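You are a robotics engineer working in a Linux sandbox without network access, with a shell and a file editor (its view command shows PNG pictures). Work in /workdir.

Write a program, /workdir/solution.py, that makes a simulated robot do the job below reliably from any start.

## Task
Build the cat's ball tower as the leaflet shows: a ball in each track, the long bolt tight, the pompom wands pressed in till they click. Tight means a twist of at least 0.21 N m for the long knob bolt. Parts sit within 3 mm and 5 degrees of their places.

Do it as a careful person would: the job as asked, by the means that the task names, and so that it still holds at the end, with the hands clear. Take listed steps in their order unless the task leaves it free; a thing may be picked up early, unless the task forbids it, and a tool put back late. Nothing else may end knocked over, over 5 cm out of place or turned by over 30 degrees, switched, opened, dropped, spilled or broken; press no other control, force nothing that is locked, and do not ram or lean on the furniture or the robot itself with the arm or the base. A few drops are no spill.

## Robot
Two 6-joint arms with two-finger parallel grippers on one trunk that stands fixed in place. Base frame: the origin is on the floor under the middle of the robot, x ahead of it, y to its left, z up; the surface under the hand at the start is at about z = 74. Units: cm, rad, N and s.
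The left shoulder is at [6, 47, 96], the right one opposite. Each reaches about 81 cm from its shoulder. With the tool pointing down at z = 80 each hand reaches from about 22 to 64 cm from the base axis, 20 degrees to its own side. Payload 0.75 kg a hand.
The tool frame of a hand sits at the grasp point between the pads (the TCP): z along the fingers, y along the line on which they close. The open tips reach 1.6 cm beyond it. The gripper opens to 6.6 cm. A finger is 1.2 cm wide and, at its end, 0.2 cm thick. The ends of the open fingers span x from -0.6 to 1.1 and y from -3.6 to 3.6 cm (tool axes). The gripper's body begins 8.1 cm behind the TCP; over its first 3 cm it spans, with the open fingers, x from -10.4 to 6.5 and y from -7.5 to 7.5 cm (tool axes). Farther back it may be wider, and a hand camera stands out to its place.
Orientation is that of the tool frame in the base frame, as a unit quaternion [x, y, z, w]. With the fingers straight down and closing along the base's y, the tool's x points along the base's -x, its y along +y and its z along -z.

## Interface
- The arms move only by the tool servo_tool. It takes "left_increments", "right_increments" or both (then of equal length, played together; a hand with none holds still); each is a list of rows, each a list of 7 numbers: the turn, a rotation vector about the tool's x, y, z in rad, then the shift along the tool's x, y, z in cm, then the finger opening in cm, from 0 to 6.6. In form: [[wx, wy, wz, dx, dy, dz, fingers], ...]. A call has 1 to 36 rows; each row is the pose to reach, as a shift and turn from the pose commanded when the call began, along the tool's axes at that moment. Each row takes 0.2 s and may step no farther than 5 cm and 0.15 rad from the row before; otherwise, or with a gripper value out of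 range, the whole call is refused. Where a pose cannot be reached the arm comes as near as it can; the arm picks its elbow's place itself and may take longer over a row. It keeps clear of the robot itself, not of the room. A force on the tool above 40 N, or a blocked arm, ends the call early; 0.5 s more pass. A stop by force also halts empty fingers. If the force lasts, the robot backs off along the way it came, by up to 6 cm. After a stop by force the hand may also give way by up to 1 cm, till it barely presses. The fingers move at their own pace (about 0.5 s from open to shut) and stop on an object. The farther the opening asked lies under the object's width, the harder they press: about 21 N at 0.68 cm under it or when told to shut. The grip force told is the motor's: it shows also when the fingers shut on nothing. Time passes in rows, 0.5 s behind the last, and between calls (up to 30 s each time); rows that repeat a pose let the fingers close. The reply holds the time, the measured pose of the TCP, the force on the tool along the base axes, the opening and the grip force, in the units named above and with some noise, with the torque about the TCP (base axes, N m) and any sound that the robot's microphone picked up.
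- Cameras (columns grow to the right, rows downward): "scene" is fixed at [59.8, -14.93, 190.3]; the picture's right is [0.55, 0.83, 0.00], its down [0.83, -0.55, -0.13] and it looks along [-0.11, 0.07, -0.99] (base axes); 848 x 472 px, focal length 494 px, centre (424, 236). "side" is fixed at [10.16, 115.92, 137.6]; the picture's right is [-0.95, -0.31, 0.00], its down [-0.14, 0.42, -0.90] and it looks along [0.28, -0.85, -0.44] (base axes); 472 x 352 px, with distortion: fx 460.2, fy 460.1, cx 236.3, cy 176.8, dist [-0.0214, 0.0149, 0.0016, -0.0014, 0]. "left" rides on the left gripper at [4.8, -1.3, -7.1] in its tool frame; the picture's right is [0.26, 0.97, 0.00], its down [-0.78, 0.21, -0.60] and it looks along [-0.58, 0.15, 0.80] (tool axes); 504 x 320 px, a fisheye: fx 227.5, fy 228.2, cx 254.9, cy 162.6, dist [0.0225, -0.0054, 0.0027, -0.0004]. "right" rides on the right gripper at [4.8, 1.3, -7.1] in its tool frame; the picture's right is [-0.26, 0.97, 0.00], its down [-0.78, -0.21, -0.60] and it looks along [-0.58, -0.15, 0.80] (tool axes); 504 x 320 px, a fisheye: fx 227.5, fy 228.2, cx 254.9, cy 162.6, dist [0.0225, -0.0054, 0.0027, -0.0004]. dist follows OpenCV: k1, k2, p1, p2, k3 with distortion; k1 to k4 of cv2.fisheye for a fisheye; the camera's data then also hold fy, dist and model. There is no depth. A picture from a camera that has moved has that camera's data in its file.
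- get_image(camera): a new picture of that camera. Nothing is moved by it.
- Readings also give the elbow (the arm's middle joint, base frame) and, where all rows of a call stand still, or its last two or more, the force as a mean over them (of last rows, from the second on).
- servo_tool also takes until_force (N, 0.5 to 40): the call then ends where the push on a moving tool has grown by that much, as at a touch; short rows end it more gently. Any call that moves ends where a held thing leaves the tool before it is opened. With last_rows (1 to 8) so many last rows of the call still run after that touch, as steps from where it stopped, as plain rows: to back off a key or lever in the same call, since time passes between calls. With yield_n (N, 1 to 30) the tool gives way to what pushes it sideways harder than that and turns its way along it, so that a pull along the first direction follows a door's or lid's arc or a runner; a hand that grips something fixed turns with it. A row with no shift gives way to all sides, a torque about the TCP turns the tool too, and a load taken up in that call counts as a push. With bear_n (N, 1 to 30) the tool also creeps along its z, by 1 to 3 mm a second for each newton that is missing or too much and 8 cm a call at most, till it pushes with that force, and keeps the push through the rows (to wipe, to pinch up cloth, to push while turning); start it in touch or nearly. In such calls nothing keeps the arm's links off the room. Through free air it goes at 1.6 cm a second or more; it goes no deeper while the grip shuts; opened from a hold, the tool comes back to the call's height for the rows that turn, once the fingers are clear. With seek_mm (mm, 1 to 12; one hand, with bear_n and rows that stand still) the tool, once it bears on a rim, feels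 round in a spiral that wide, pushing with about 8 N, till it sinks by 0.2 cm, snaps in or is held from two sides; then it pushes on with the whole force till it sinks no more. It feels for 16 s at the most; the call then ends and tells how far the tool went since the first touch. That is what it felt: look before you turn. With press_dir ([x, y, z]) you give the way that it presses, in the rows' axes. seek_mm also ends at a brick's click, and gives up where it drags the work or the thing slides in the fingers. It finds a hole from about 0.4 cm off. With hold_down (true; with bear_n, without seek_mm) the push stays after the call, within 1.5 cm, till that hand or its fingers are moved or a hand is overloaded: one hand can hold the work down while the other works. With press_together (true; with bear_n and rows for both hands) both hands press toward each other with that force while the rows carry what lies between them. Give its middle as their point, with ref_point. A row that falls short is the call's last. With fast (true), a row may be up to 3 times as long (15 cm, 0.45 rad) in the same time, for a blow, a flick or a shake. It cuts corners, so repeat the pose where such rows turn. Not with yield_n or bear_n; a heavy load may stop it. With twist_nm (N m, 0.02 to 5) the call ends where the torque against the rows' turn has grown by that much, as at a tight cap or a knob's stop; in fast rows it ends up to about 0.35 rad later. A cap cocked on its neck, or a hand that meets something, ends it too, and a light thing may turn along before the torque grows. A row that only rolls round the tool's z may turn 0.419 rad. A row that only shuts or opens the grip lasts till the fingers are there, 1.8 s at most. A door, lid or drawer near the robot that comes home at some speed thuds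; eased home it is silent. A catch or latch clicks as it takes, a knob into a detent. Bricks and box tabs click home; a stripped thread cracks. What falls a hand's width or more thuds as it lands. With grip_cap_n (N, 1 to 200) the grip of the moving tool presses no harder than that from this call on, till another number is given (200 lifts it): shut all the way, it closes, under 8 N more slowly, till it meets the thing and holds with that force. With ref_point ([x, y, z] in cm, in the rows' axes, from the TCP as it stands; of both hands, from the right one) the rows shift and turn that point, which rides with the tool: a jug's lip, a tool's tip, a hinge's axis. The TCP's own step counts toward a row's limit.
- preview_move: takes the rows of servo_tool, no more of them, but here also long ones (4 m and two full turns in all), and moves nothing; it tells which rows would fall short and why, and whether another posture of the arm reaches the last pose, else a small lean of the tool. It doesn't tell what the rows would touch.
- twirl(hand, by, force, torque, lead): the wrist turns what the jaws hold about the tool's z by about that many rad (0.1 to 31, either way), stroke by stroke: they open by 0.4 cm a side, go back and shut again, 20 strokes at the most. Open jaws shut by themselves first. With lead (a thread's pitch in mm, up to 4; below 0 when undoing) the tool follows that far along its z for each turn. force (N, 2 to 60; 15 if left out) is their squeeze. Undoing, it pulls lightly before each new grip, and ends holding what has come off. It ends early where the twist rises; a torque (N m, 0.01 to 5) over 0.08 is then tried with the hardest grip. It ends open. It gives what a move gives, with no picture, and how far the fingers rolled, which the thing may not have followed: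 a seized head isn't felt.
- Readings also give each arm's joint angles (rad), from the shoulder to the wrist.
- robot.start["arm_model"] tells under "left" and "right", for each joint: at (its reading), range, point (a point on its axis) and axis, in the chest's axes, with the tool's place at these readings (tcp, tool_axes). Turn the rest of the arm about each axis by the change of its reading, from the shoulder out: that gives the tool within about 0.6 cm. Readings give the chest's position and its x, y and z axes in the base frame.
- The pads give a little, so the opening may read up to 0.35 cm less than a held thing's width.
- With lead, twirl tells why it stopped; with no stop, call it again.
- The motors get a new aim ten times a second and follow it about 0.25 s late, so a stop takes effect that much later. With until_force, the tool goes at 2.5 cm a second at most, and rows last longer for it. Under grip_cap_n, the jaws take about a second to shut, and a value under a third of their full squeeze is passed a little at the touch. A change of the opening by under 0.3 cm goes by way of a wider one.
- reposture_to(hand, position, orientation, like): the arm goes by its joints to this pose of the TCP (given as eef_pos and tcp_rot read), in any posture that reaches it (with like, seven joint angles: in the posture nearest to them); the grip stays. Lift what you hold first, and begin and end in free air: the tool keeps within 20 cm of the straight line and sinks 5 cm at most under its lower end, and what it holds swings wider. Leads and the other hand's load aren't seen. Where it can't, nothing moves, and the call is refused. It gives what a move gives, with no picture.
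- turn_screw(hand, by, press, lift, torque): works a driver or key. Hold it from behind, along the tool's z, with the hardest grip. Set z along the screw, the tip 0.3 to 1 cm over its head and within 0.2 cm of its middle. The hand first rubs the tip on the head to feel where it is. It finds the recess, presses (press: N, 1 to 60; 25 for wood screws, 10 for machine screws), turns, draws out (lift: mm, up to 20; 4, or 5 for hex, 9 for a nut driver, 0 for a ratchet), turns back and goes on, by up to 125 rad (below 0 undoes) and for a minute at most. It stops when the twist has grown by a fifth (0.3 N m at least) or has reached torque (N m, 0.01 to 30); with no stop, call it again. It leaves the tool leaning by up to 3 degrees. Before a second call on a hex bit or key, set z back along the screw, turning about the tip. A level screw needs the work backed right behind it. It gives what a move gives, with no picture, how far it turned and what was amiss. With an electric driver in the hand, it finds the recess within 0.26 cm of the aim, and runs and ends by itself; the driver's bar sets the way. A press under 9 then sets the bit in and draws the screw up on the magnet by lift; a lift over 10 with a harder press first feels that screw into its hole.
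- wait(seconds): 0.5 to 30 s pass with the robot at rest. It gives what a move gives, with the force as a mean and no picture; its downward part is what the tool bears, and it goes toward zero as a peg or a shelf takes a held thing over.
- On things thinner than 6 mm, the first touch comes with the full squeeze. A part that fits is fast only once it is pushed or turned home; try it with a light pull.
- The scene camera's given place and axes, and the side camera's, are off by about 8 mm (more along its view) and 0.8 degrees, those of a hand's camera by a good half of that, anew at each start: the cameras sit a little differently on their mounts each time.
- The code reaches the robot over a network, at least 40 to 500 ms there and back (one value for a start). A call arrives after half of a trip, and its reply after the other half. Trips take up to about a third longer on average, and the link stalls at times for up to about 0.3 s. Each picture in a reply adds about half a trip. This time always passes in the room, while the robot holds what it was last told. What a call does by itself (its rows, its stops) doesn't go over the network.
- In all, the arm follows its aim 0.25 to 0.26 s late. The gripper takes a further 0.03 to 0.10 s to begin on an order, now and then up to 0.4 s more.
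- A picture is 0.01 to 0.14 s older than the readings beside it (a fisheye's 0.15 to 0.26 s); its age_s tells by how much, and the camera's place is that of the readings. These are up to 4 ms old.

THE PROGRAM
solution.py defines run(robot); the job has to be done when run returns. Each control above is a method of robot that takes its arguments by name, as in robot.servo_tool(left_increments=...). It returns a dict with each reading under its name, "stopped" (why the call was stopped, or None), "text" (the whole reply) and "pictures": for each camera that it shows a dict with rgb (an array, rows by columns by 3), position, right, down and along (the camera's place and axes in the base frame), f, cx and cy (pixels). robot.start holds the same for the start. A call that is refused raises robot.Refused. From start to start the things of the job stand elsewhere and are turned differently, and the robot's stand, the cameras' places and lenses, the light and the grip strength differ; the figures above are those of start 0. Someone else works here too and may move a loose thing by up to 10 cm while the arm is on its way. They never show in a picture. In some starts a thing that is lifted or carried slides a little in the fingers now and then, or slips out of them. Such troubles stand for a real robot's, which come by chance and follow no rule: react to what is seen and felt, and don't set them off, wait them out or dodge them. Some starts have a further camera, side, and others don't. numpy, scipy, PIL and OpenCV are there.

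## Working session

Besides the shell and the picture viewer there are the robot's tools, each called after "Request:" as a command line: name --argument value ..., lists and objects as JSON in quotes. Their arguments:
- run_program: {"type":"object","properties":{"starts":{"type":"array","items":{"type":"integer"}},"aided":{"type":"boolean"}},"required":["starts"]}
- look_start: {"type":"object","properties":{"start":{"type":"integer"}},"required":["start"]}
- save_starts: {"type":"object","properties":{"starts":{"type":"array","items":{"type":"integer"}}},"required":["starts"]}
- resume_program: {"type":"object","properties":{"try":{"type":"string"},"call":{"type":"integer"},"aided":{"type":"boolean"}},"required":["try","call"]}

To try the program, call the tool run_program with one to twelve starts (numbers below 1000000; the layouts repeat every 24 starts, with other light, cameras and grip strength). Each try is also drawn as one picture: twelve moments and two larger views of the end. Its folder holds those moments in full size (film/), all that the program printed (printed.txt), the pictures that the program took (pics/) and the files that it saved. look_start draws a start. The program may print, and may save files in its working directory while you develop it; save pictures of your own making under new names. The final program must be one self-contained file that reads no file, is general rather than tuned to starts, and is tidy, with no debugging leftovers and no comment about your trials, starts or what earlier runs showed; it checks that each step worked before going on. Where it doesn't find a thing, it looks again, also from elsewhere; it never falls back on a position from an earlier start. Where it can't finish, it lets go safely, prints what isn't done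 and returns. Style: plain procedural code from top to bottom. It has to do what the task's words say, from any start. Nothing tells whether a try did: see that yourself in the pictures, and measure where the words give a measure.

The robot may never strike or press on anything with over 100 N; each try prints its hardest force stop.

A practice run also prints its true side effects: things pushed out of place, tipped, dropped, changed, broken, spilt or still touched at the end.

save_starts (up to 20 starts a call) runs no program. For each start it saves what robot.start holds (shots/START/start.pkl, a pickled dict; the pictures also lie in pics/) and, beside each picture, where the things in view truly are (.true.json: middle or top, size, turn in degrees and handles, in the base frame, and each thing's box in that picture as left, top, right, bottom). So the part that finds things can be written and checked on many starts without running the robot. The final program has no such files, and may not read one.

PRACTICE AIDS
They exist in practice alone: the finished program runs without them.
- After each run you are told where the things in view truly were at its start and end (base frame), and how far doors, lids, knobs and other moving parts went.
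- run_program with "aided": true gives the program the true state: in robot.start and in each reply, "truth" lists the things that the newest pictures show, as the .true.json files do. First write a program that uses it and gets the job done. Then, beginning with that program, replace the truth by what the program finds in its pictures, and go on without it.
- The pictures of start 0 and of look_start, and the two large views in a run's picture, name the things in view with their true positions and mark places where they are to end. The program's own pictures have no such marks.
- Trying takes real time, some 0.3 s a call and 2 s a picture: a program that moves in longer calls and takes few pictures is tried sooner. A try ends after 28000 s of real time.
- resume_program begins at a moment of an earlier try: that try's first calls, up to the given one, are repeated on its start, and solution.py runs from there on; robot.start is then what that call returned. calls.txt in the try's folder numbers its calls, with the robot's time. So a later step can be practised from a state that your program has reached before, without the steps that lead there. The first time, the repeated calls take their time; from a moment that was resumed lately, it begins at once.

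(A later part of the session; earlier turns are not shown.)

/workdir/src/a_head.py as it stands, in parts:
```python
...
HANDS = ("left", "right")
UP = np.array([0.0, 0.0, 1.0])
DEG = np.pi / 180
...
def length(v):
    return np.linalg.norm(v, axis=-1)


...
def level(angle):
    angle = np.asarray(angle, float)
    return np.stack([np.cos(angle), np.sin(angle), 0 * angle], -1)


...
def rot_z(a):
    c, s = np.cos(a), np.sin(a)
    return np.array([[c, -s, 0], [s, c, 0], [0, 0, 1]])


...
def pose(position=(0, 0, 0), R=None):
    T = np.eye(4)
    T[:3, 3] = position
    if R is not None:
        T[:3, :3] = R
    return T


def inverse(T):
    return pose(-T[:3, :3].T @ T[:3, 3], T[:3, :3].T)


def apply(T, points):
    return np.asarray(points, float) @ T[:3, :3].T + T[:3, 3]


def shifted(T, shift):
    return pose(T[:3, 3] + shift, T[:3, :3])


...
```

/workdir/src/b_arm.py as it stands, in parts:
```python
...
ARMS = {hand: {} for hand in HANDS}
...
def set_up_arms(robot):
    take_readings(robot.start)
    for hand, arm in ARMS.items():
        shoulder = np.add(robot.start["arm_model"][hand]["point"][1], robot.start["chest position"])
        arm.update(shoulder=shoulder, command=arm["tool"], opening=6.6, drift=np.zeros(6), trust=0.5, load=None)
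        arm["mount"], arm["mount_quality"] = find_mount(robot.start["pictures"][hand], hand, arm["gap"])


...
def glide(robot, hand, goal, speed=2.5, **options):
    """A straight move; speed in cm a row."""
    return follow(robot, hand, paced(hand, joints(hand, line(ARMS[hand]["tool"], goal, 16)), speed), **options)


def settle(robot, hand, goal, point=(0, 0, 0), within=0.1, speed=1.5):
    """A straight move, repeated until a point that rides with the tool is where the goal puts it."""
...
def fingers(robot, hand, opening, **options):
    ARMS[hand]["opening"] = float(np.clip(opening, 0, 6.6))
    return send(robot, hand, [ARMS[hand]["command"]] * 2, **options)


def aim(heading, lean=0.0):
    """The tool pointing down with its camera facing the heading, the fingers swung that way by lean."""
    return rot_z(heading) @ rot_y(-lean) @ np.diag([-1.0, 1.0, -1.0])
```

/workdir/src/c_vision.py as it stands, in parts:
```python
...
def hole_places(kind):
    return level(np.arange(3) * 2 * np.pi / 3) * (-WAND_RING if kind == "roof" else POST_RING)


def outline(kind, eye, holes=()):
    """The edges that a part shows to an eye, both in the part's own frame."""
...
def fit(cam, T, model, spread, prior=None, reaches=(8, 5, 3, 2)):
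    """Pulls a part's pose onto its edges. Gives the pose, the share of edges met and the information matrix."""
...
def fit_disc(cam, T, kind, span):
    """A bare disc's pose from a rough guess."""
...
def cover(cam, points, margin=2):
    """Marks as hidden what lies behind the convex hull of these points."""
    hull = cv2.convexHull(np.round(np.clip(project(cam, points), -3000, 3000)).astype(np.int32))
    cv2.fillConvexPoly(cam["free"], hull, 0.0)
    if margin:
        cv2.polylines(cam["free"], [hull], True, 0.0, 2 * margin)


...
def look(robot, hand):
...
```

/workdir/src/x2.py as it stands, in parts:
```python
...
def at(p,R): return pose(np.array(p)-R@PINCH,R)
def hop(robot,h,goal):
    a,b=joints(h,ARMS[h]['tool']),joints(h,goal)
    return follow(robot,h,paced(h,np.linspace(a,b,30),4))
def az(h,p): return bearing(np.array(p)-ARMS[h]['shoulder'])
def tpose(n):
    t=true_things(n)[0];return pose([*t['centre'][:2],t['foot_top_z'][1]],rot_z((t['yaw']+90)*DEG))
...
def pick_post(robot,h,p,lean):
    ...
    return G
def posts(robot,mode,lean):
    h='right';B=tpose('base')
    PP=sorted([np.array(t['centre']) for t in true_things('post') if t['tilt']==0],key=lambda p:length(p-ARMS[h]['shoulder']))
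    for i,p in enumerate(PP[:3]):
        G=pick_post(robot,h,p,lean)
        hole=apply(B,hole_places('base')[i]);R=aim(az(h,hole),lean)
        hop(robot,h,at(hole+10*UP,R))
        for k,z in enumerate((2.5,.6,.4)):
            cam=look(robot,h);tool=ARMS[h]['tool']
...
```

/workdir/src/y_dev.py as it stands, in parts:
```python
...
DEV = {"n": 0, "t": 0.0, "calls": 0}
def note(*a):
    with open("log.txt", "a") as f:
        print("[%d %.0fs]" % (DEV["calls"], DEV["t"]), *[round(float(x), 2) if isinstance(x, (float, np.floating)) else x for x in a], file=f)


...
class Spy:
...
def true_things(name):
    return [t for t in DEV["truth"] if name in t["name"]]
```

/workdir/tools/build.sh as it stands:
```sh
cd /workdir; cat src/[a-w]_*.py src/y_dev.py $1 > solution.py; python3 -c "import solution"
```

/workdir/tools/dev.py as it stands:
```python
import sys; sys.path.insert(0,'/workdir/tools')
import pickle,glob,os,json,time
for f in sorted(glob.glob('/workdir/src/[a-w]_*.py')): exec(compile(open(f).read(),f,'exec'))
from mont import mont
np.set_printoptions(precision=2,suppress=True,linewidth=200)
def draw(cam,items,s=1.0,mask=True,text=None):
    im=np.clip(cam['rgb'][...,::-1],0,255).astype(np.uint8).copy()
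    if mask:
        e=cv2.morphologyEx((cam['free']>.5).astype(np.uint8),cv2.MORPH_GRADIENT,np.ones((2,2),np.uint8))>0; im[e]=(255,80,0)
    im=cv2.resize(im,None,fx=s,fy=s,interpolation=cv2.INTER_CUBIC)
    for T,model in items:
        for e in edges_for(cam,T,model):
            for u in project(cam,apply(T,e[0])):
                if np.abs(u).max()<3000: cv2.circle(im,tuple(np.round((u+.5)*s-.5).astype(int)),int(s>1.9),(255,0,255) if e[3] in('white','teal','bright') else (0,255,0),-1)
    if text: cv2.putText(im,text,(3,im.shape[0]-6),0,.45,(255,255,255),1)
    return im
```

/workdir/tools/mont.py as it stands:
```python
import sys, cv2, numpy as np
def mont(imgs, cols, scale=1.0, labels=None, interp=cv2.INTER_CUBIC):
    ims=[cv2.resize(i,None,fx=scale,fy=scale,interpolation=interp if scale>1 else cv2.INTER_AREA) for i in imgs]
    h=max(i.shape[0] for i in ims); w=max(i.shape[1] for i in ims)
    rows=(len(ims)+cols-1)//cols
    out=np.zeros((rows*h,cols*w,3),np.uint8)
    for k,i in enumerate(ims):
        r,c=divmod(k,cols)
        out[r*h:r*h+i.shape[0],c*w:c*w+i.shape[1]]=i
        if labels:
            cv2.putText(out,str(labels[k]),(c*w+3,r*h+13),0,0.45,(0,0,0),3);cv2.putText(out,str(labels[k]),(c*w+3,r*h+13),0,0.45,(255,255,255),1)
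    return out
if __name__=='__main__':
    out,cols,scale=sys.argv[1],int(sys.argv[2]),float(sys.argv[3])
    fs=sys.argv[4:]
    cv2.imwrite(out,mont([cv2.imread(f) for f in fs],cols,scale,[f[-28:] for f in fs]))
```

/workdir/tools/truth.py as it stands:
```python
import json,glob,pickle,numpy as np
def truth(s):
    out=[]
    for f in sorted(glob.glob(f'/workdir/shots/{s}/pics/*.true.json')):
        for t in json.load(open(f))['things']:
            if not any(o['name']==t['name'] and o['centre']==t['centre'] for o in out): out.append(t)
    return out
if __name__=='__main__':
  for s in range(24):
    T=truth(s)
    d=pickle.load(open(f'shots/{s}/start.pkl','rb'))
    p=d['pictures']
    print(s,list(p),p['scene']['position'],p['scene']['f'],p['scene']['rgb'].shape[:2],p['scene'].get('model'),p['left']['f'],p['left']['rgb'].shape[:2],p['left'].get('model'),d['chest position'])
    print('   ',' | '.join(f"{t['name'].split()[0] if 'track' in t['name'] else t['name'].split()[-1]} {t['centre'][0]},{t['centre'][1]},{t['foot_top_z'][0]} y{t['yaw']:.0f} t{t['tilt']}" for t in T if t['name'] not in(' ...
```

```bash
cd /workdir && ls runs/005_start0 runs/005_start0/pics && cut -c1-260 runs/005_start0/log.txt | grep -v settle | head -80; echo; cut -c1-200 runs/005_start1/log.txt | head -60
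```

```text
runs/005_start0:
calls.txt
film
film.png
fits.pkl
log.txt
looks.pkl
pics
printed.txt
solution.py

runs/005_start0/pics:
000_left.json
000_left.png
000_right.json
000_right.png
000_scene.json
000_scene.png
000_side.json
000_side.png
002_left.json
002_left.png
007_left.json
007_left.png
009_left.json
009_left.png
014_left.json
014_left.png
018_left.json
018_left.png
022_left.json
022_left.png
025_left.json
025_left.png
026_side.json
026_side.png
033_left.json
033_left.png
038_left.json
038_left.png
044_left.json
044_left.png
049_left.json
049_left.png
053_left.json
053_left.png
056_left.json
056_left.png
060_left.json
060_left.png
061_side.json
061_side.png
068_right.json
068_right.png
073_right.json
073_right.png
076_right.json
076_right.png
081_right.json
081_right.png
085_right.json
085_right.png
089_right.json
089_right.png
092_right.json
092_right.png
093_side.json
093_side.png
[2 3s] look 1 left
[2 3s]   fit wide q 0.83 [57.16 27.72 76.84] axis [-0.   -0.04  1.  ] 
[6 9s] look 2 left
[8 10s] look 3 left
[9 12s] gap 0.22 21.0
[12 16s] look 4 left
[12 16s]   fit wide q 0.87 [57.62 27.5  78.95] axis [-0.05 -0.05  1.  ] [ 0.55 -0.21 -0.61  0.2  -2.78  7.17]
[12 16s] [{'name': 'wide ball track', 'centre': [57.9, 27.7, 78.6], 'size': [20.0, 20.0, 2.0], 'yaw': -82.0, 'tilt': 1, 'foot_top_z': [77.4, 79.9]}] [-0.83 -4.4   1.43  9.43 -1.41 -2.79] 0.22
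[15 21s] look 5 left
[15 21s]   fit wide q 0.88 [57.73 27.52 86.03] axis [-0.05 -0.04  1.  ] [ 0.56 -0.29 -0.69 -0.67 -2.79  7.28]
[15 21s] [{'name': 'wide ball track', 'centre': [58.0, 27.8, 85.9], 'size': [20.0, 20.0, 2.0], 'yaw': -82.0, 'tilt': 1, 'foot_top_z': [84.6, 87.1]}] [-0.99 -5.29  0.52  7.49 -0.98 -3.96] 0.22
[18 25s] look 6 left
[18 25s]   fit wide q 0.88 [57.85 27.48 86.29] axis [-0.05 -0.03  1.  ] [ 0.56 -0.29 -0.68 -0.68 -2.87  7.29]
[18 25s] [{'name': 'wide ball track', 'centre': [58.0, 27.7, 86.0], 'size': [20.0, 20.0, 2.0], 'yaw': -82.0, 'tilt': 1, 'foot_top_z': [84.8, 87.2]}] [-0.99 -5.29  3.99  8.55 -2.62 -3.96] 0.22
[21 30s] look 7 left
[21 30s]   fit wide q 0.84 [57.71 27.39 80.2 ] axis [-0.04 -0.05  1.  ] [ 0.55 -0.22 -0.65  0.31 -2.74  7.23]
[21 30s] [{'name': 'wide ball track', 'centre': [57.8, 27.6, 79.7], 'size': [20.0, 20.0, 2.0], 'yaw': -82.0, 'tilt': 1, 'foot_top_z': [78.4, 80.9]}] [ 0.25 -5.65  4.47  7.59 -3.19 -2.81] 0.22
[27 38s] look 8 left
[27 38s]   fit wide q 0.66 [58.87 27.52 76.05] axis [-0.04 -0.02  1.  ] 
[31 44s] look 9 left
[36 50s] look 10 left
[37 51s] gap 0.36 20.9
[40 56s] look 11 left
[40 56s]   fit wide q 0.96 [57.72 28.26 76.92] axis [-0.05 -0.07  1.  ] [-0.29  0.08  0.07  2.01 -3.47  3.9 ]
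[40 56s] [{'name': 'wide ball track', 'centre': [58.1, 28.8, 76.2], 'size': [20.0, 20.0, 2.0], 'yaw': -77.0, 'tilt': 2, 'foot_top_z': [74.8, 77.7]}] [  2.28   6.71  -0.18  38.1    4.24 -26.35] 0.31
[43 61s] look 12 left
[43 61s]   fit wide q 0.93 [58.07 28.01 84.29] axis [-0.08 -0.09  0.99] [-0.32  0.11 -0.17  3.19 -4.13  3.55]
[43 61s] [{'name': 'wide ball track', 'centre': [58.5, 28.4, 83.7], 'size': [20.0, 20.0, 2.0], 'yaw': -77.0, 'tilt': 3, 'foot_top_z': [81.9, 85.6]}] [  1.32  -0.16  -1.74  29.35   1.73 -23.39] 0.31
[46 65s] look 13 left
[46 65s]   fit wide q 0.93 [58.21 27.75 84.87] axis [-0.09 -0.09  0.99] [-0.32  0.12 -0.23  3.44 -4.41  3.88]
[46 65s] [{'name': 'wide ball track', 'centre': [58.6, 28.1, 84.3], 'size': [20.0, 20.0, 2.0], 'yaw': -77.0, 'tilt': 4, 'foot_top_z': [82.4, 86.2]}] [  1.7   -3.25  -0.26  24.2   -3.61 -20.49] 0.32
[49 70s] look 14 left
[49 70s]   fit wide q 0.92 [58.33 27.75 79.15] axis [-0.09 -0.09  0.99] [-0.33  0.11 -0.27  3.6  -4.26  3.56]
[49 70s] [{'name': 'wide ball track', 'centre': [58.7, 28.3, 78.4], 'size': [20.0, 20.0, 2.0], 'yaw': -77.0, 'tilt': 4, 'foot_top_z': [76.4, 80.3]}] [  1.96  -2.97  -1.61  16.49  -3.86 -11.48] 0.32
[55 79s] look 15 right
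[55 79s]   fit narrow q 0.98 [ 59.19 -41.3   76.93] axis [-0.03  0.01  1.  ] 
[59 85s] look 16 right
[62 88s] look 17 right
[63 89s] gap 0.24 21.0
[66 93s] look 18 right
[66 93s]   fit narrow q 0.86 [ 59.31 -41.37  79.56] axis [0.   0.03 1.  ] [ 0.24 -0.06 -0.27 -1.55  1.63 -3.52]
[66 93s] [{'name': 'narrow ball track', 'centre': [59.2, -41.4, 78.9], 'size': [17.2, 17.2, 2.0], 'yaw': -93.0, 'tilt': 1, 'foot_top_z': [77.7, 80.0]}] [  0.43  -7.2   -2.86 -15.47  -0.97   5.14] 0.24
[69 98s] look 19 right
[69 98s]   fit narrow q 0.84 [ 59.42 -41.34  86.63] axis [-0.01  0.04  1.  ] [ 0.24 -0.05 -0.27 -1.86  1.21 -3.54]
[69 98s] [{'name': 'narrow ball track', 'centre': [59.3, -41.4, 85.9], 'size': [17.2, 17.2, 2.0], 'yaw': -93.0, 'tilt': 1, 'foot_top_z': [84.8, 87.1]}] [  0.43  -9.89   0.83 -14.3   -4.59   3.31] 0.24
[72 102s] look 20 right
[72 102s]   fit narrow q 0.92 [ 59.4  -41.31  86.67] axis [-0.03  0.04  1.  ] [ 0.25 -0.05 -0.26 -1.67  0.23 -3.62]
[72 102s] [{'name': 'narrow ball track', 'centre': [59.2, -41.3, 85.8], 'size': [17.2, 17.2, 2.0], 'yaw': -92.0, 'tilt': 1, 'foot_top_z': [84.7, 87.0]}] [  0.22  -9.49  -0.59 -13.6   -2.21   5.35] 0.24
[75 107s] look 21 right
[75 107s]   fit narrow q 0.84 [ 59.46 -41.21  80.87] axis [-0.01  0.04  1.  ] [ 0.24 -0.06 -0.28 -1.9   1.21 -3.73]
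[75 107s] [{'name': 'narrow ball track', 'centre': [59.2, -41.2, 79.9], 'size': [17.2, 17.2, 2.0], 'yaw': -93.0, 'tilt': 1, 'foot_top_z': [78.8, 81.0]}] [  0.22  -7.31  -2.48 -15.05  -0.36   2.96] 0.24

[3 12s] settle left [ 0.1  -0.04  0.15]
[4 14s] settle left [ 0.07 -0.03  0.14]
[5 15s] settle left [ 0.04 -0.05  0.14]
[6 17s] settle right [0.05 0.07 0.14]
[7 18s] settle right [ 0.15 -0.03  0.06]
[8 19s] settle right [-0.03  0.07  0.01]
[8 19s] d 6
[9 19s] look 1 right
[10 21s] settle left [ 0.02 -0.03 -0.04]
[11 23s] settle right [ 0.06 -0.01  0.03]
[11 23s] d 3
[12 23s] look 2 right
[13 26s] settle left [-0.02  0.01 -0.09]
[14 27s] settle right [0.02 0.06 0.09]
[14 27s] d 1.5
[15 27s] look 3 right
[16 29s] settle left [ 0.05  0.01 -0.05]
[17 31s] settle right [ 0.02  0.02 -0.06]
[17 31s] d 1
[18 31s] look 4 right
[19 32s] settle left [-0.05  0.   -0.  ]
[20 34s] settle right [-0.19  0.16 -0.08]
[21 35s] settle right [-0.26  0.07 -0.02]
[22 36s] settle right [ 0.02  0.01 -0.04]
[22 36s] d 0.7
[23 36s] look 5 right
[29 47s] look 6 right
[31 51s] look 7 right
```

View /workdir/start0/pics/000_scene.png

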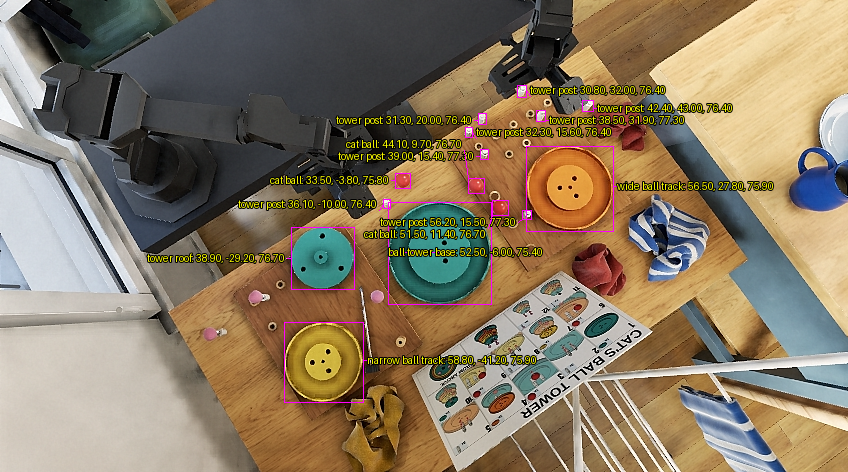

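```bash
cd /workdir && P=runs/005_start0/pics; Q=runs/005_start1/pics; ls $Q runs/005_start18/pics | grep png | tr '\n' ' '; python3 tools/mont.py v/a.png 3 1 $P/007_left.png $P/009_left.png $P/018_left.png $P/026_side.png $P/044_left.png $P/053_left.png $P/068_right.png $P/076_right.png $P/085_right.png
```

```text
000_left.png 000_right.png 000_scene.png 000_side.png 012_right.png 016_right.png 019_right.png 023_right.png 029_right.png 030_side.png 031_scene.png 036_right.png 038_right.png 000_left.png 000_right.png 000_scene.png 000_side.png 003_right.png 008_right.png 013_right.png 017_right.png 021_right.png 027_right.png 036_right.png 042_right.png 044_right.png 046_right.png 050_right.png 054_right.png 061_right.png 065_right.png 069_right.png 075_right.png 084_right.png 090_right.png 092_right.png 094_right.png 098_right.png 104_right.png 109_right.png 112_right.png 117_right.png 120_right.png 128_right.png 134_right.png 137_right.png 139_right.png 
```

View /workdir/v/a.png

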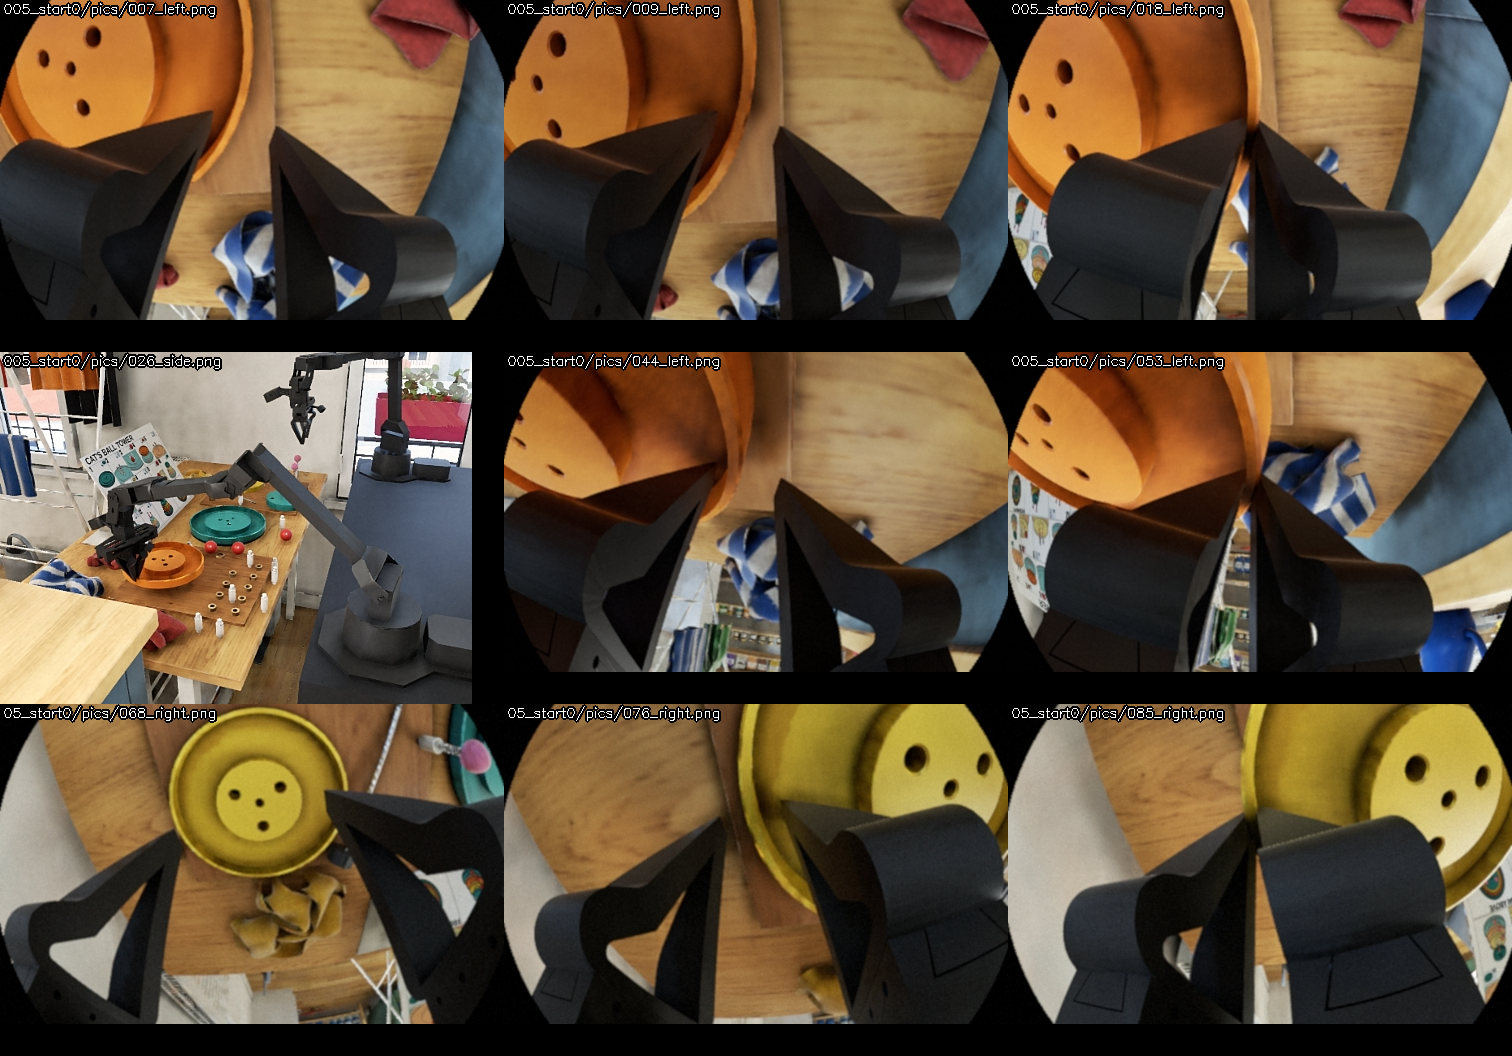

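```bash
cd /workdir && P=runs/005_start18/pics; Q=runs/005_start1/pics; python3 tools/mont.py v/a.png 3 1 $Q/016_right.png $Q/029_right.png $Q/030_side.png $Q/036_right.png $Q/038_right.png $P/003_right.png $P/013_right.png $P/021_right.png $P/036_right.png  $P/120_right.png $P/134_right.png $P/139_right.png; grep -v settle runs/005_start18/log.txt | cut -c1-170 | sed -n 1,50p
```

```text
[3 5s] look 1 right
[3 5s]   fit post q 0.96 [ 33.88 -18.29  76.32] axis [-0.03 -0.02  1.  ] [ 0.08  0.01 -0.08  0.98 -1.51 -0.  ]
[7 10s] look 2 right
[7 10s]   fit post q 0.8 [ 33.98 -18.22  76.29] axis [-0.01 -0.01  1.  ] [ 0.1   0.07 -0.02 -0.33  0.72  0.  ]
[10 13s] gap 1.46 24.3
[11 13s] look 3 right
[14 18s] look 4 right
[14 18s]   fit post q 0.69 [ 54.7  -25.97  86.36] axis [-0.02 -0.02  1.  ] [-0.13 -0.02  0.08  0.21 -0.28 -0.  ]
[14 18s] G [ 0.48 -0.03  1.59] [-0.32  0.   -0.95]
[14 18s]   fit base q 0.87 [ 52.52 -25.95  76.75] axis [ 0.01 -0.    1.  ] [ 0.02  0.05 -0.05  0.01  0.6  -1.2 ]
[14 18s] tip-hole [-0.18  0.07  7.24]
[18 23s] look 5 right
[18 23s]   fit post q 0.87 [ 54.93 -26.03  81.66] axis [ 0.01 -0.    1.  ] [-0.04  0.    0.03  0.05 -0.26 -0.  ]
[18 23s] G [ 0.5  -0.01  1.55] [-0.31  0.   -0.95]
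[18 23s]   fit base q 0.95 [ 52.55 -25.94  76.77] axis [-0. -0.  1.] [ 0.02  0.01  0.03  0.01 -0.67  0.01]
[18 23s] tip-hole [-0.03 -0.03  2.49]
[23 28s] look 6 right
[23 28s]   fit post q 0.87 [ 54.99 -26.04  79.84] axis [-0.01  0.01  1.  ] [-0.04  0.    0.02 -0.2  -0.51 -0.  ]
[23 28s] G [0.53 0.01 1.52] [-0.31  0.01 -0.95]
[23 28s]   fit base q 0.94 [ 52.52 -25.92  76.79] axis [-0. -0.  1.] [-0.03  0.01  0.02 -0.01  0.07 -0.19]
[23 28s] tip-hole [ 0.11 -0.07  0.65]
[27 33s] above [ 0.05 -0.09  0.39] [-4.  -1.1 -3.4]
[28 35s] down [ 0.03 -0.03 -0.16] [-2.1 -1.8  4.9]
[29 36s] down [ 0.08  0.07 -0.83] [-8.3 -4.5  2.8]
[30 36s] look 7 right
[31 38s] push 6 [ 0.12  0.06 -0.86] [-6.7 -3.4 14.3]
[32 39s] push 12 [ 0.11  0.05 -0.9 ] [-2.  -1.4 18.6]
[33 40s] push 18 [ 0.08  0.03 -0.91] [ 0.5 -0.4 21.1]
[34 42s] push 0 [ 0.07  0.06 -0.89] [-15.3  -7.8   6.3]
[35 42s] look 8 right
[36 44s] open [ 0.06  0.03 -0.89] [-2.  -0.9 -0.4]
[37 44s] look 9 right
[39 46s] look 10 right
[39 46s] [([54.9, -26.0, 78.3], 0), ([52.5, -26.0, 75.4], 0)]
[42 51s] look 11 right
[42 51s]   fit post q 0.96 [ 34.73 -14.27  76.33] axis [-0.02 -0.02  1.  ] [ 0.03  0.03 -0.07  0.95 -1.41 -0.  ]
[45 55s] look 12 right
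[45 55s]   fit post q 0.67 [ 34.77 -14.26  76.31] axis [-0.03 -0.02  1.  ] [ 0.03  0.01 -0.02  0.37 -0.2   0.  ]
[50 61s] gap 1.45 23.7
[51 61s] look 13 right
[54 66s] look 14 right
[54 66s]   fit post q 0.73 [ 51.37 -23.82  86.24] axis [-0.03 -0.01  1.  ] [-0.04 -0.17  0.07 -0.28  0.52 -0.  ]
[54 66s] G [ 0.43 -0.01  1.54] [-0.31  0.01 -0.95]
[54 66s]   fit base q 0.93 [ 52.48 -26.03  76.75] axis [ 0. -0.  1.] [-0.03 -0.1  -0.04  0.04  0.13 -0.29]
[54 66s] tip-hole [0.09 0.13 7.08]
[58 71s] look 15 right
[58 71s]   fit post q 0.89 [ 51.38 -23.93  81.67] axis [-0.01 -0.01  1.  ] [-0.02 -0.   -0.01  0.09 -0.58 -0.  ]
[58 71s] G [ 0.45 -0.    1.54] [-0.3   0.01 -0.95]
[58 71s]   fit base q 0.97 [ 52.47 -26.03  76.75] axis [-0.  0.  1.] [-0.01  0.    0.   -0.15 -0.13  0.34]
[58 71s] tip-hole [0.07 0.   2.52]
```

View /workdir/v/a.png

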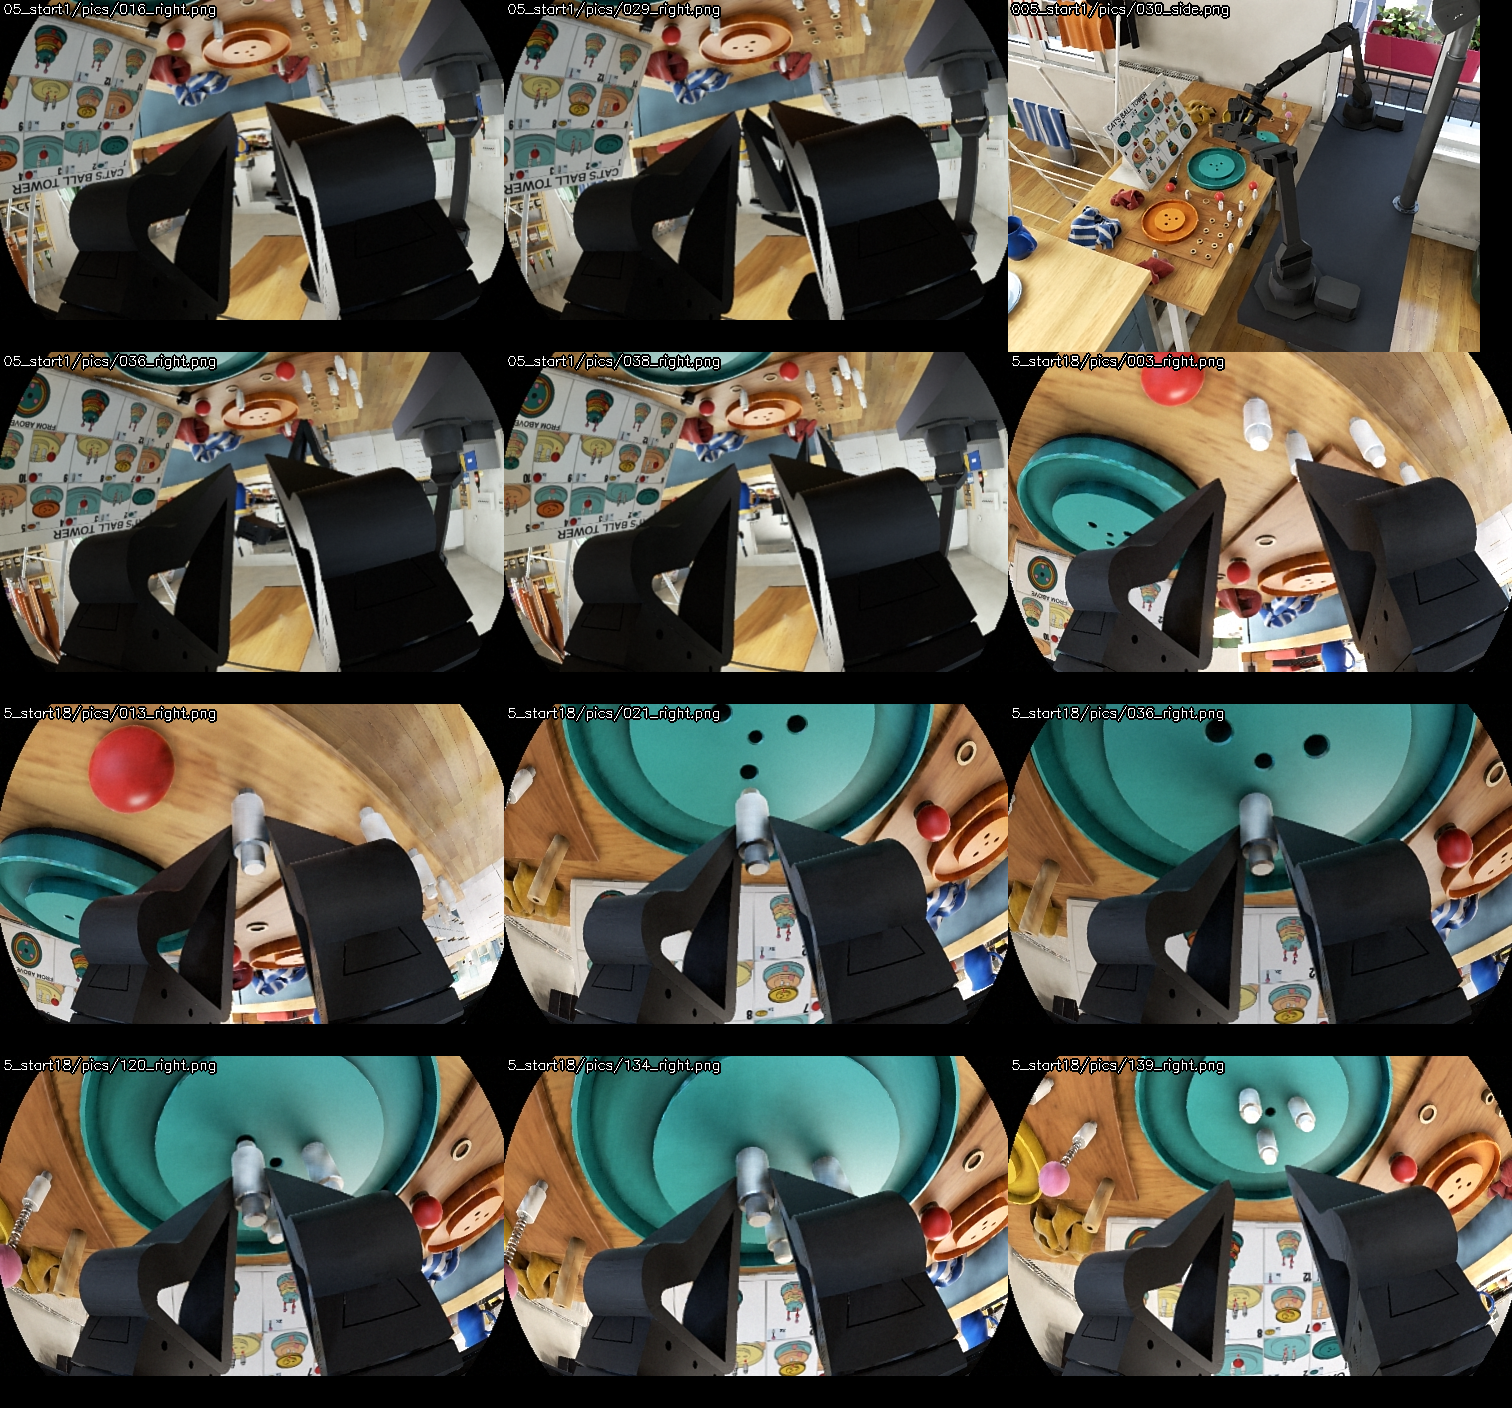

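```bash
cd /workdir && cat > /tmp/l.py <<'E'
import sys; sys.path.insert(0,'/workdir/tools')
from dev import *
from truth import truth
for s in range(24):
    d=pickle.load(open(f'shots/{s}/start.pkl','rb'));p=d['pictures']
    T=truth(s);b=[t for t in T if 'base' in t['name']][0]['centre']
    sh={h:np.add(d['arm_model'][h]['point'][1],d['chest position']) for h in HANDS}
    print(s,b[:2],[round(float(length((b-sh[h])[:2])),1) for h in HANDS],np.round(p['scene']['position']),round(p['scene']['f']),p['scene']['rgb'].shape[:2],round(p['left']['f']),round(p['left']['cy']),p['left']['rgb'].shape[:2],'side' in p)
print(sh)
E
python3 /tmp/l.py; python3 tools/ortho.py
```

```text
0 [52.5, -6.0] [70.5, 62.0] [ 60. -15. 190.] 494 (472, 848) 228 163 (320, 504) True
1 [52.5, -1.0] [66.8, 65.4] [ 68.  -7. 187.] 537 (472, 848) 228 163 (320, 504) True
2 [48.3, -15.6] [75.5, 52.7] [ 16. -31. 191.] 592 (472, 848) 228 163 (320, 504) True
3 [52.5, -21.0] [82.4, 53.3] [ 20.  -7. 193.] 562 (472, 848) 228 163 (320, 504) True
4 [46.3, -26.7] [84.0, 45.1] [ 11.   9. 188.] 372 (472, 848) 228 163 (320, 504) True
5 [50.0, -11.0] [72.8, 56.8] [ -1. -30. 193.] 648 (472, 848) 228 163 (320, 504) True
6 [52.1, -20.5] [81.8, 53.2] [ 61. -25. 193.] 486 (472, 848) 228 163 (320, 504) True
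7 [52.5, -1.0] [66.8, 65.4] [ 77. -11. 193.] 521 (472, 848) 228 163 (320, 504) True
8 [52.5, -11.0] [74.3, 58.8] [ -3. -12. 189.] 626 (472, 848) 228 163 (320, 504) True
9 [52.5, -21.0] [82.4, 53.3] [  9. -27. 188.] 582 (472, 848) 228 163 (320, 504) True
10 [47.5, -26.0] [84.0, 46.5] [  2. -48. 187.] 648 (472, 848) 228 163 (320, 504) True
11 [52.5, -26.0] [86.5, 51.0] [ 37.  -9. 194.] 373 (472, 848) 228 163 (320, 504) True
12 [52.5, -11.0] [74.3, 58.8] [-12. -28. 215.] 648 (472, 848) 228 163 (320, 504) True
13 [46.7, -26.2] [83.8, 45.7] [ 13. -24. 191.] 580 (472, 848) 228 163 (320, 504) True
14 [52.5, -11.0] [74.3, 58.8] [ 21. -38. 188.] 537 (472, 848) 228 163 (320, 504) True
15 [47.5, -16.0] [75.4, 51.8] [ 14. -37. 192.] 519 (472, 848) 228 163 (320, 504) True
16 [57.5, -16.0] [81.4, 60.1] [ 52. -27. 193.] 339 (472, 848) 228 163 (320, 504) True
17 [47.5, -21.0] [79.7, 49.0] [ 18. -30. 194.] 475 (472, 848) 228 163 (320, 504) True
18 [52.5, -26.0] [86.6, 51.0] [  1. -22. 185.] 618 (472, 848) 228 163 (320, 504) True
19 [47.5, -6.0] [67.3, 58.3] [ 17.  -9. 189.] 608 (472, 848) 228 163 (320, 504) True
20 [52.5, -1.0] [66.8, 65.4] [ 20.  -2. 196.] 593 (472, 848) 228 163 (320, 504) True
21 [52.5, -16.0] [78.3, 55.9] [ 69. -29. 192.] 447 (472, 848) 228 163 (320, 504) True
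22 [52.5, -21.0] [82.4, 53.3] [  9.  -0. 183.] 510 (472, 848) 228 163 (320, 504) True
23 [47.5, -16.0] [75.4, 51.8] [ 12. -22. 191.] 568 (472, 848) 228 163 (320, 504) True
{'left': array([ 6.01, 46.99, 96.01]), 'right': array([  6.01, -47.01,  96.01])}
```

View /workdir/v/a.png

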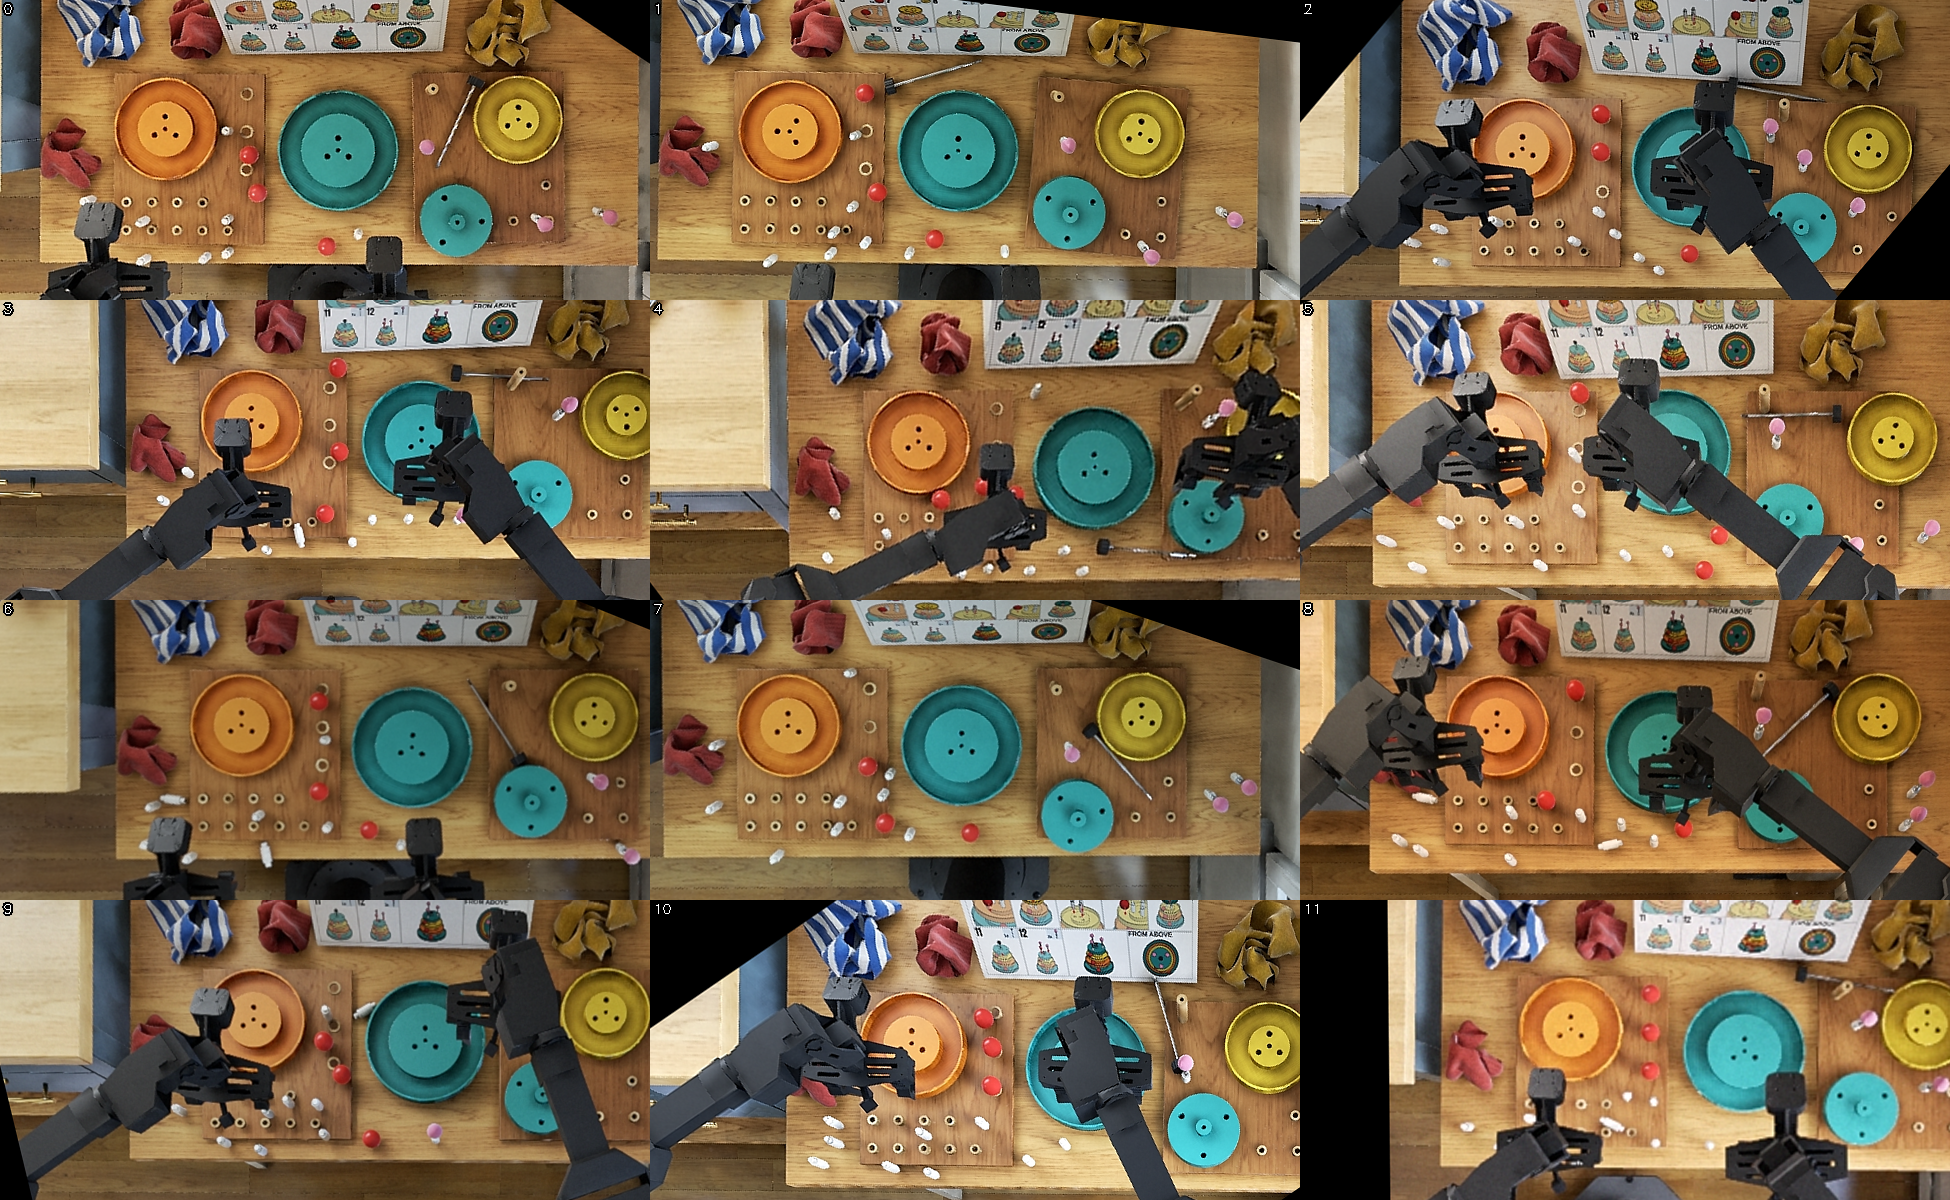

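```bash
cd /workdir && sed -i 's/"post": .*/"post": [(0.5, -2.4, -1.5), (0.8, -1.5, 1.5), (0.5, 1.5, 2.4)],/' src/a_head.py && python3 - <<'E'
s=open('src/x2.py').read()
head=s[:s.index('def posts(')]
open('src/x3.py','w').write(head+'''
def park(robot,h):
    sg=1 if h=='right' else -1
    hop(robot,h,pose(ARMS[h]['shoulder']+[1,sg*23,10],aim(sg*87*DEG)))
def photos(robot):
    for h in HANDS: park(robot,h); note(h,ARMS[h]['tool'])
    robot.get_image(camera='scene');robot.get_image(camera='side')
    h='right'
    def shot(p,da,lean,back,up=0):
        p=np.array(p,float);R=aim(az(h,p)+da*DEG,lean*DEG);g=at(p-back*R[:,2]+up*UP,R)
        hi=shifted(g,(97-g[2,3])*UP);hop(robot,h,hi);glide(robot,h,g,rest=3);look(robot,h);return hi
    w=[40.3,-56.4,77.5]
    for da,lean,back in((0,45,3),(50,45,4),(-30,30,5)):
        hi=shot(w,da,lean,back,1);glide(robot,h,hi)
    for p,da,lean,back in(([50.5,-26.5,75.5],0,0,13),([49,-27,76],30,25,4),([65.4,-32.8,76.5],0,25,3),([65.4,-32.8,76.5],-10,30,6),([65.4,-32.8,76.5],50,35,4),([59,-30,76],0,10,6)):
        hi=shot(p,da,lean,back);glide(robot,h,hi)
    D=tpose('roof');p=D[:3,3]-.7*UP
    for da,lean,back in((0,0,9),(-50,40,9),(0,20,4)):
        hi=shot(p,da,lean,back)
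        if back>5: glide(robot,h,hi)
    R=ARMS[h]['tool'][:3,:3];settle(robot,h,at(p,R));look(robot,h);fingers(robot,h,0);note('gap',ARMS[h]['gap']);glide(robot,h,hi);look(robot,h)
    hop(robot,h,at([42,-8,108],aim(45*DEG,20*DEG)));look(robot,h)
    hop(robot,'left',at([30,20,100],aim(-50*DEG,30*DEG)))
    for p,lean in(([36,5,100],75),([36,5,105],60)):
        hop(robot,'left',at(p,aim(-60*DEG,lean*DEG)));robot.wait(seconds=1);look(robot,'left')
    hop(robot,h,at([42,-8,100],aim(25*DEG,0*DEG)));robot.wait(seconds=1);look(robot,'left');look(robot,h)
    hop(robot,h,at([42,-8,100],aim(-10*DEG,0*DEG)));robot.wait(seconds=1);look(robot,'left');look(robot,h)
def capture(robot):
    h='right';B=tpose('base');lean=20*DEG
    p=sorted([np.array(t['centre']) for t in true_things('post') if t['tilt']==0],key=lambda p:length(p-ARMS[h]['shoulder']))[0]
    G=pick_post(robot,h,p,lean);i=0
    hole=apply(B,hole_places('base')[i]);R=aim(az(h,hole),lean)
    hop(robot,h,at(hole+10*UP,R));cam=look(robot,h);B,q,I=fit_disc(cam,B,'base',2)
    def measure():
        nonlocal G,B
        cam=look(robot,h);tool=ARMS[h]['tool']
        T,q,I=fit(cam,tool@G,post,[.3,.3,.3,.05,.05,.01]);G=inverse(tool)@T
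        cover(cam,apply(T,np.vstack([.8*level(np.arange(8)*np.pi/4)+zz*UP for zz in(-1.9,2.4)]+[[0,0,-2.6]])))
        B,q2,I=fit(cam,B,lambda e:outline('base',e,range(i,3)),[1,1,1,.03,.03,.05])
        note('   tip-hole',apply(T,[0,0,-2.4])-apply(B,hole_places('base')[i]),'B',B[:3,3],q,q2,ARMS[h]['force'])
    for off in((0,0),(.12,0),(0,.12),(0,-.2),(-.2,0),(0,.3),(.3,0)):
        note('off',off);d=rot_z(az(h,hole))@[*off,0];note(d)
        tip=apply(G,[0,0,-2.4]);settle(robot,h,pose(hole+.6*UP+d-R@tip,R),tip,.1);measure()
        hole=apply(B,hole_places('base')[i]);tip=apply(G,[0,0,-2.4])
        settle(robot,h,pose(hole+.3*UP+d-R@tip,R),tip,.06)
        glide(robot,h,pose(hole-.7*UP+d-R@tip,R),.4,free=False);measure()
        glide(robot,h,pose(hole+1.5*UP+d-R@tip,R),1,free=False)
def run(robot):
    robot=Spy(robot);DEV['truth']=robot.truth;set_up_arms(robot)
    key=tuple(true_things('base')[0]['centre'][:2])
    try:
        if key==(47.5,-26.): capture(robot)
        if key==(52.5,-6.): photos(robot)
    except Exception: note(traceback.format_exc())
''')
E
sh tools/build.sh src/x3.py
```

```text
(no output)
```

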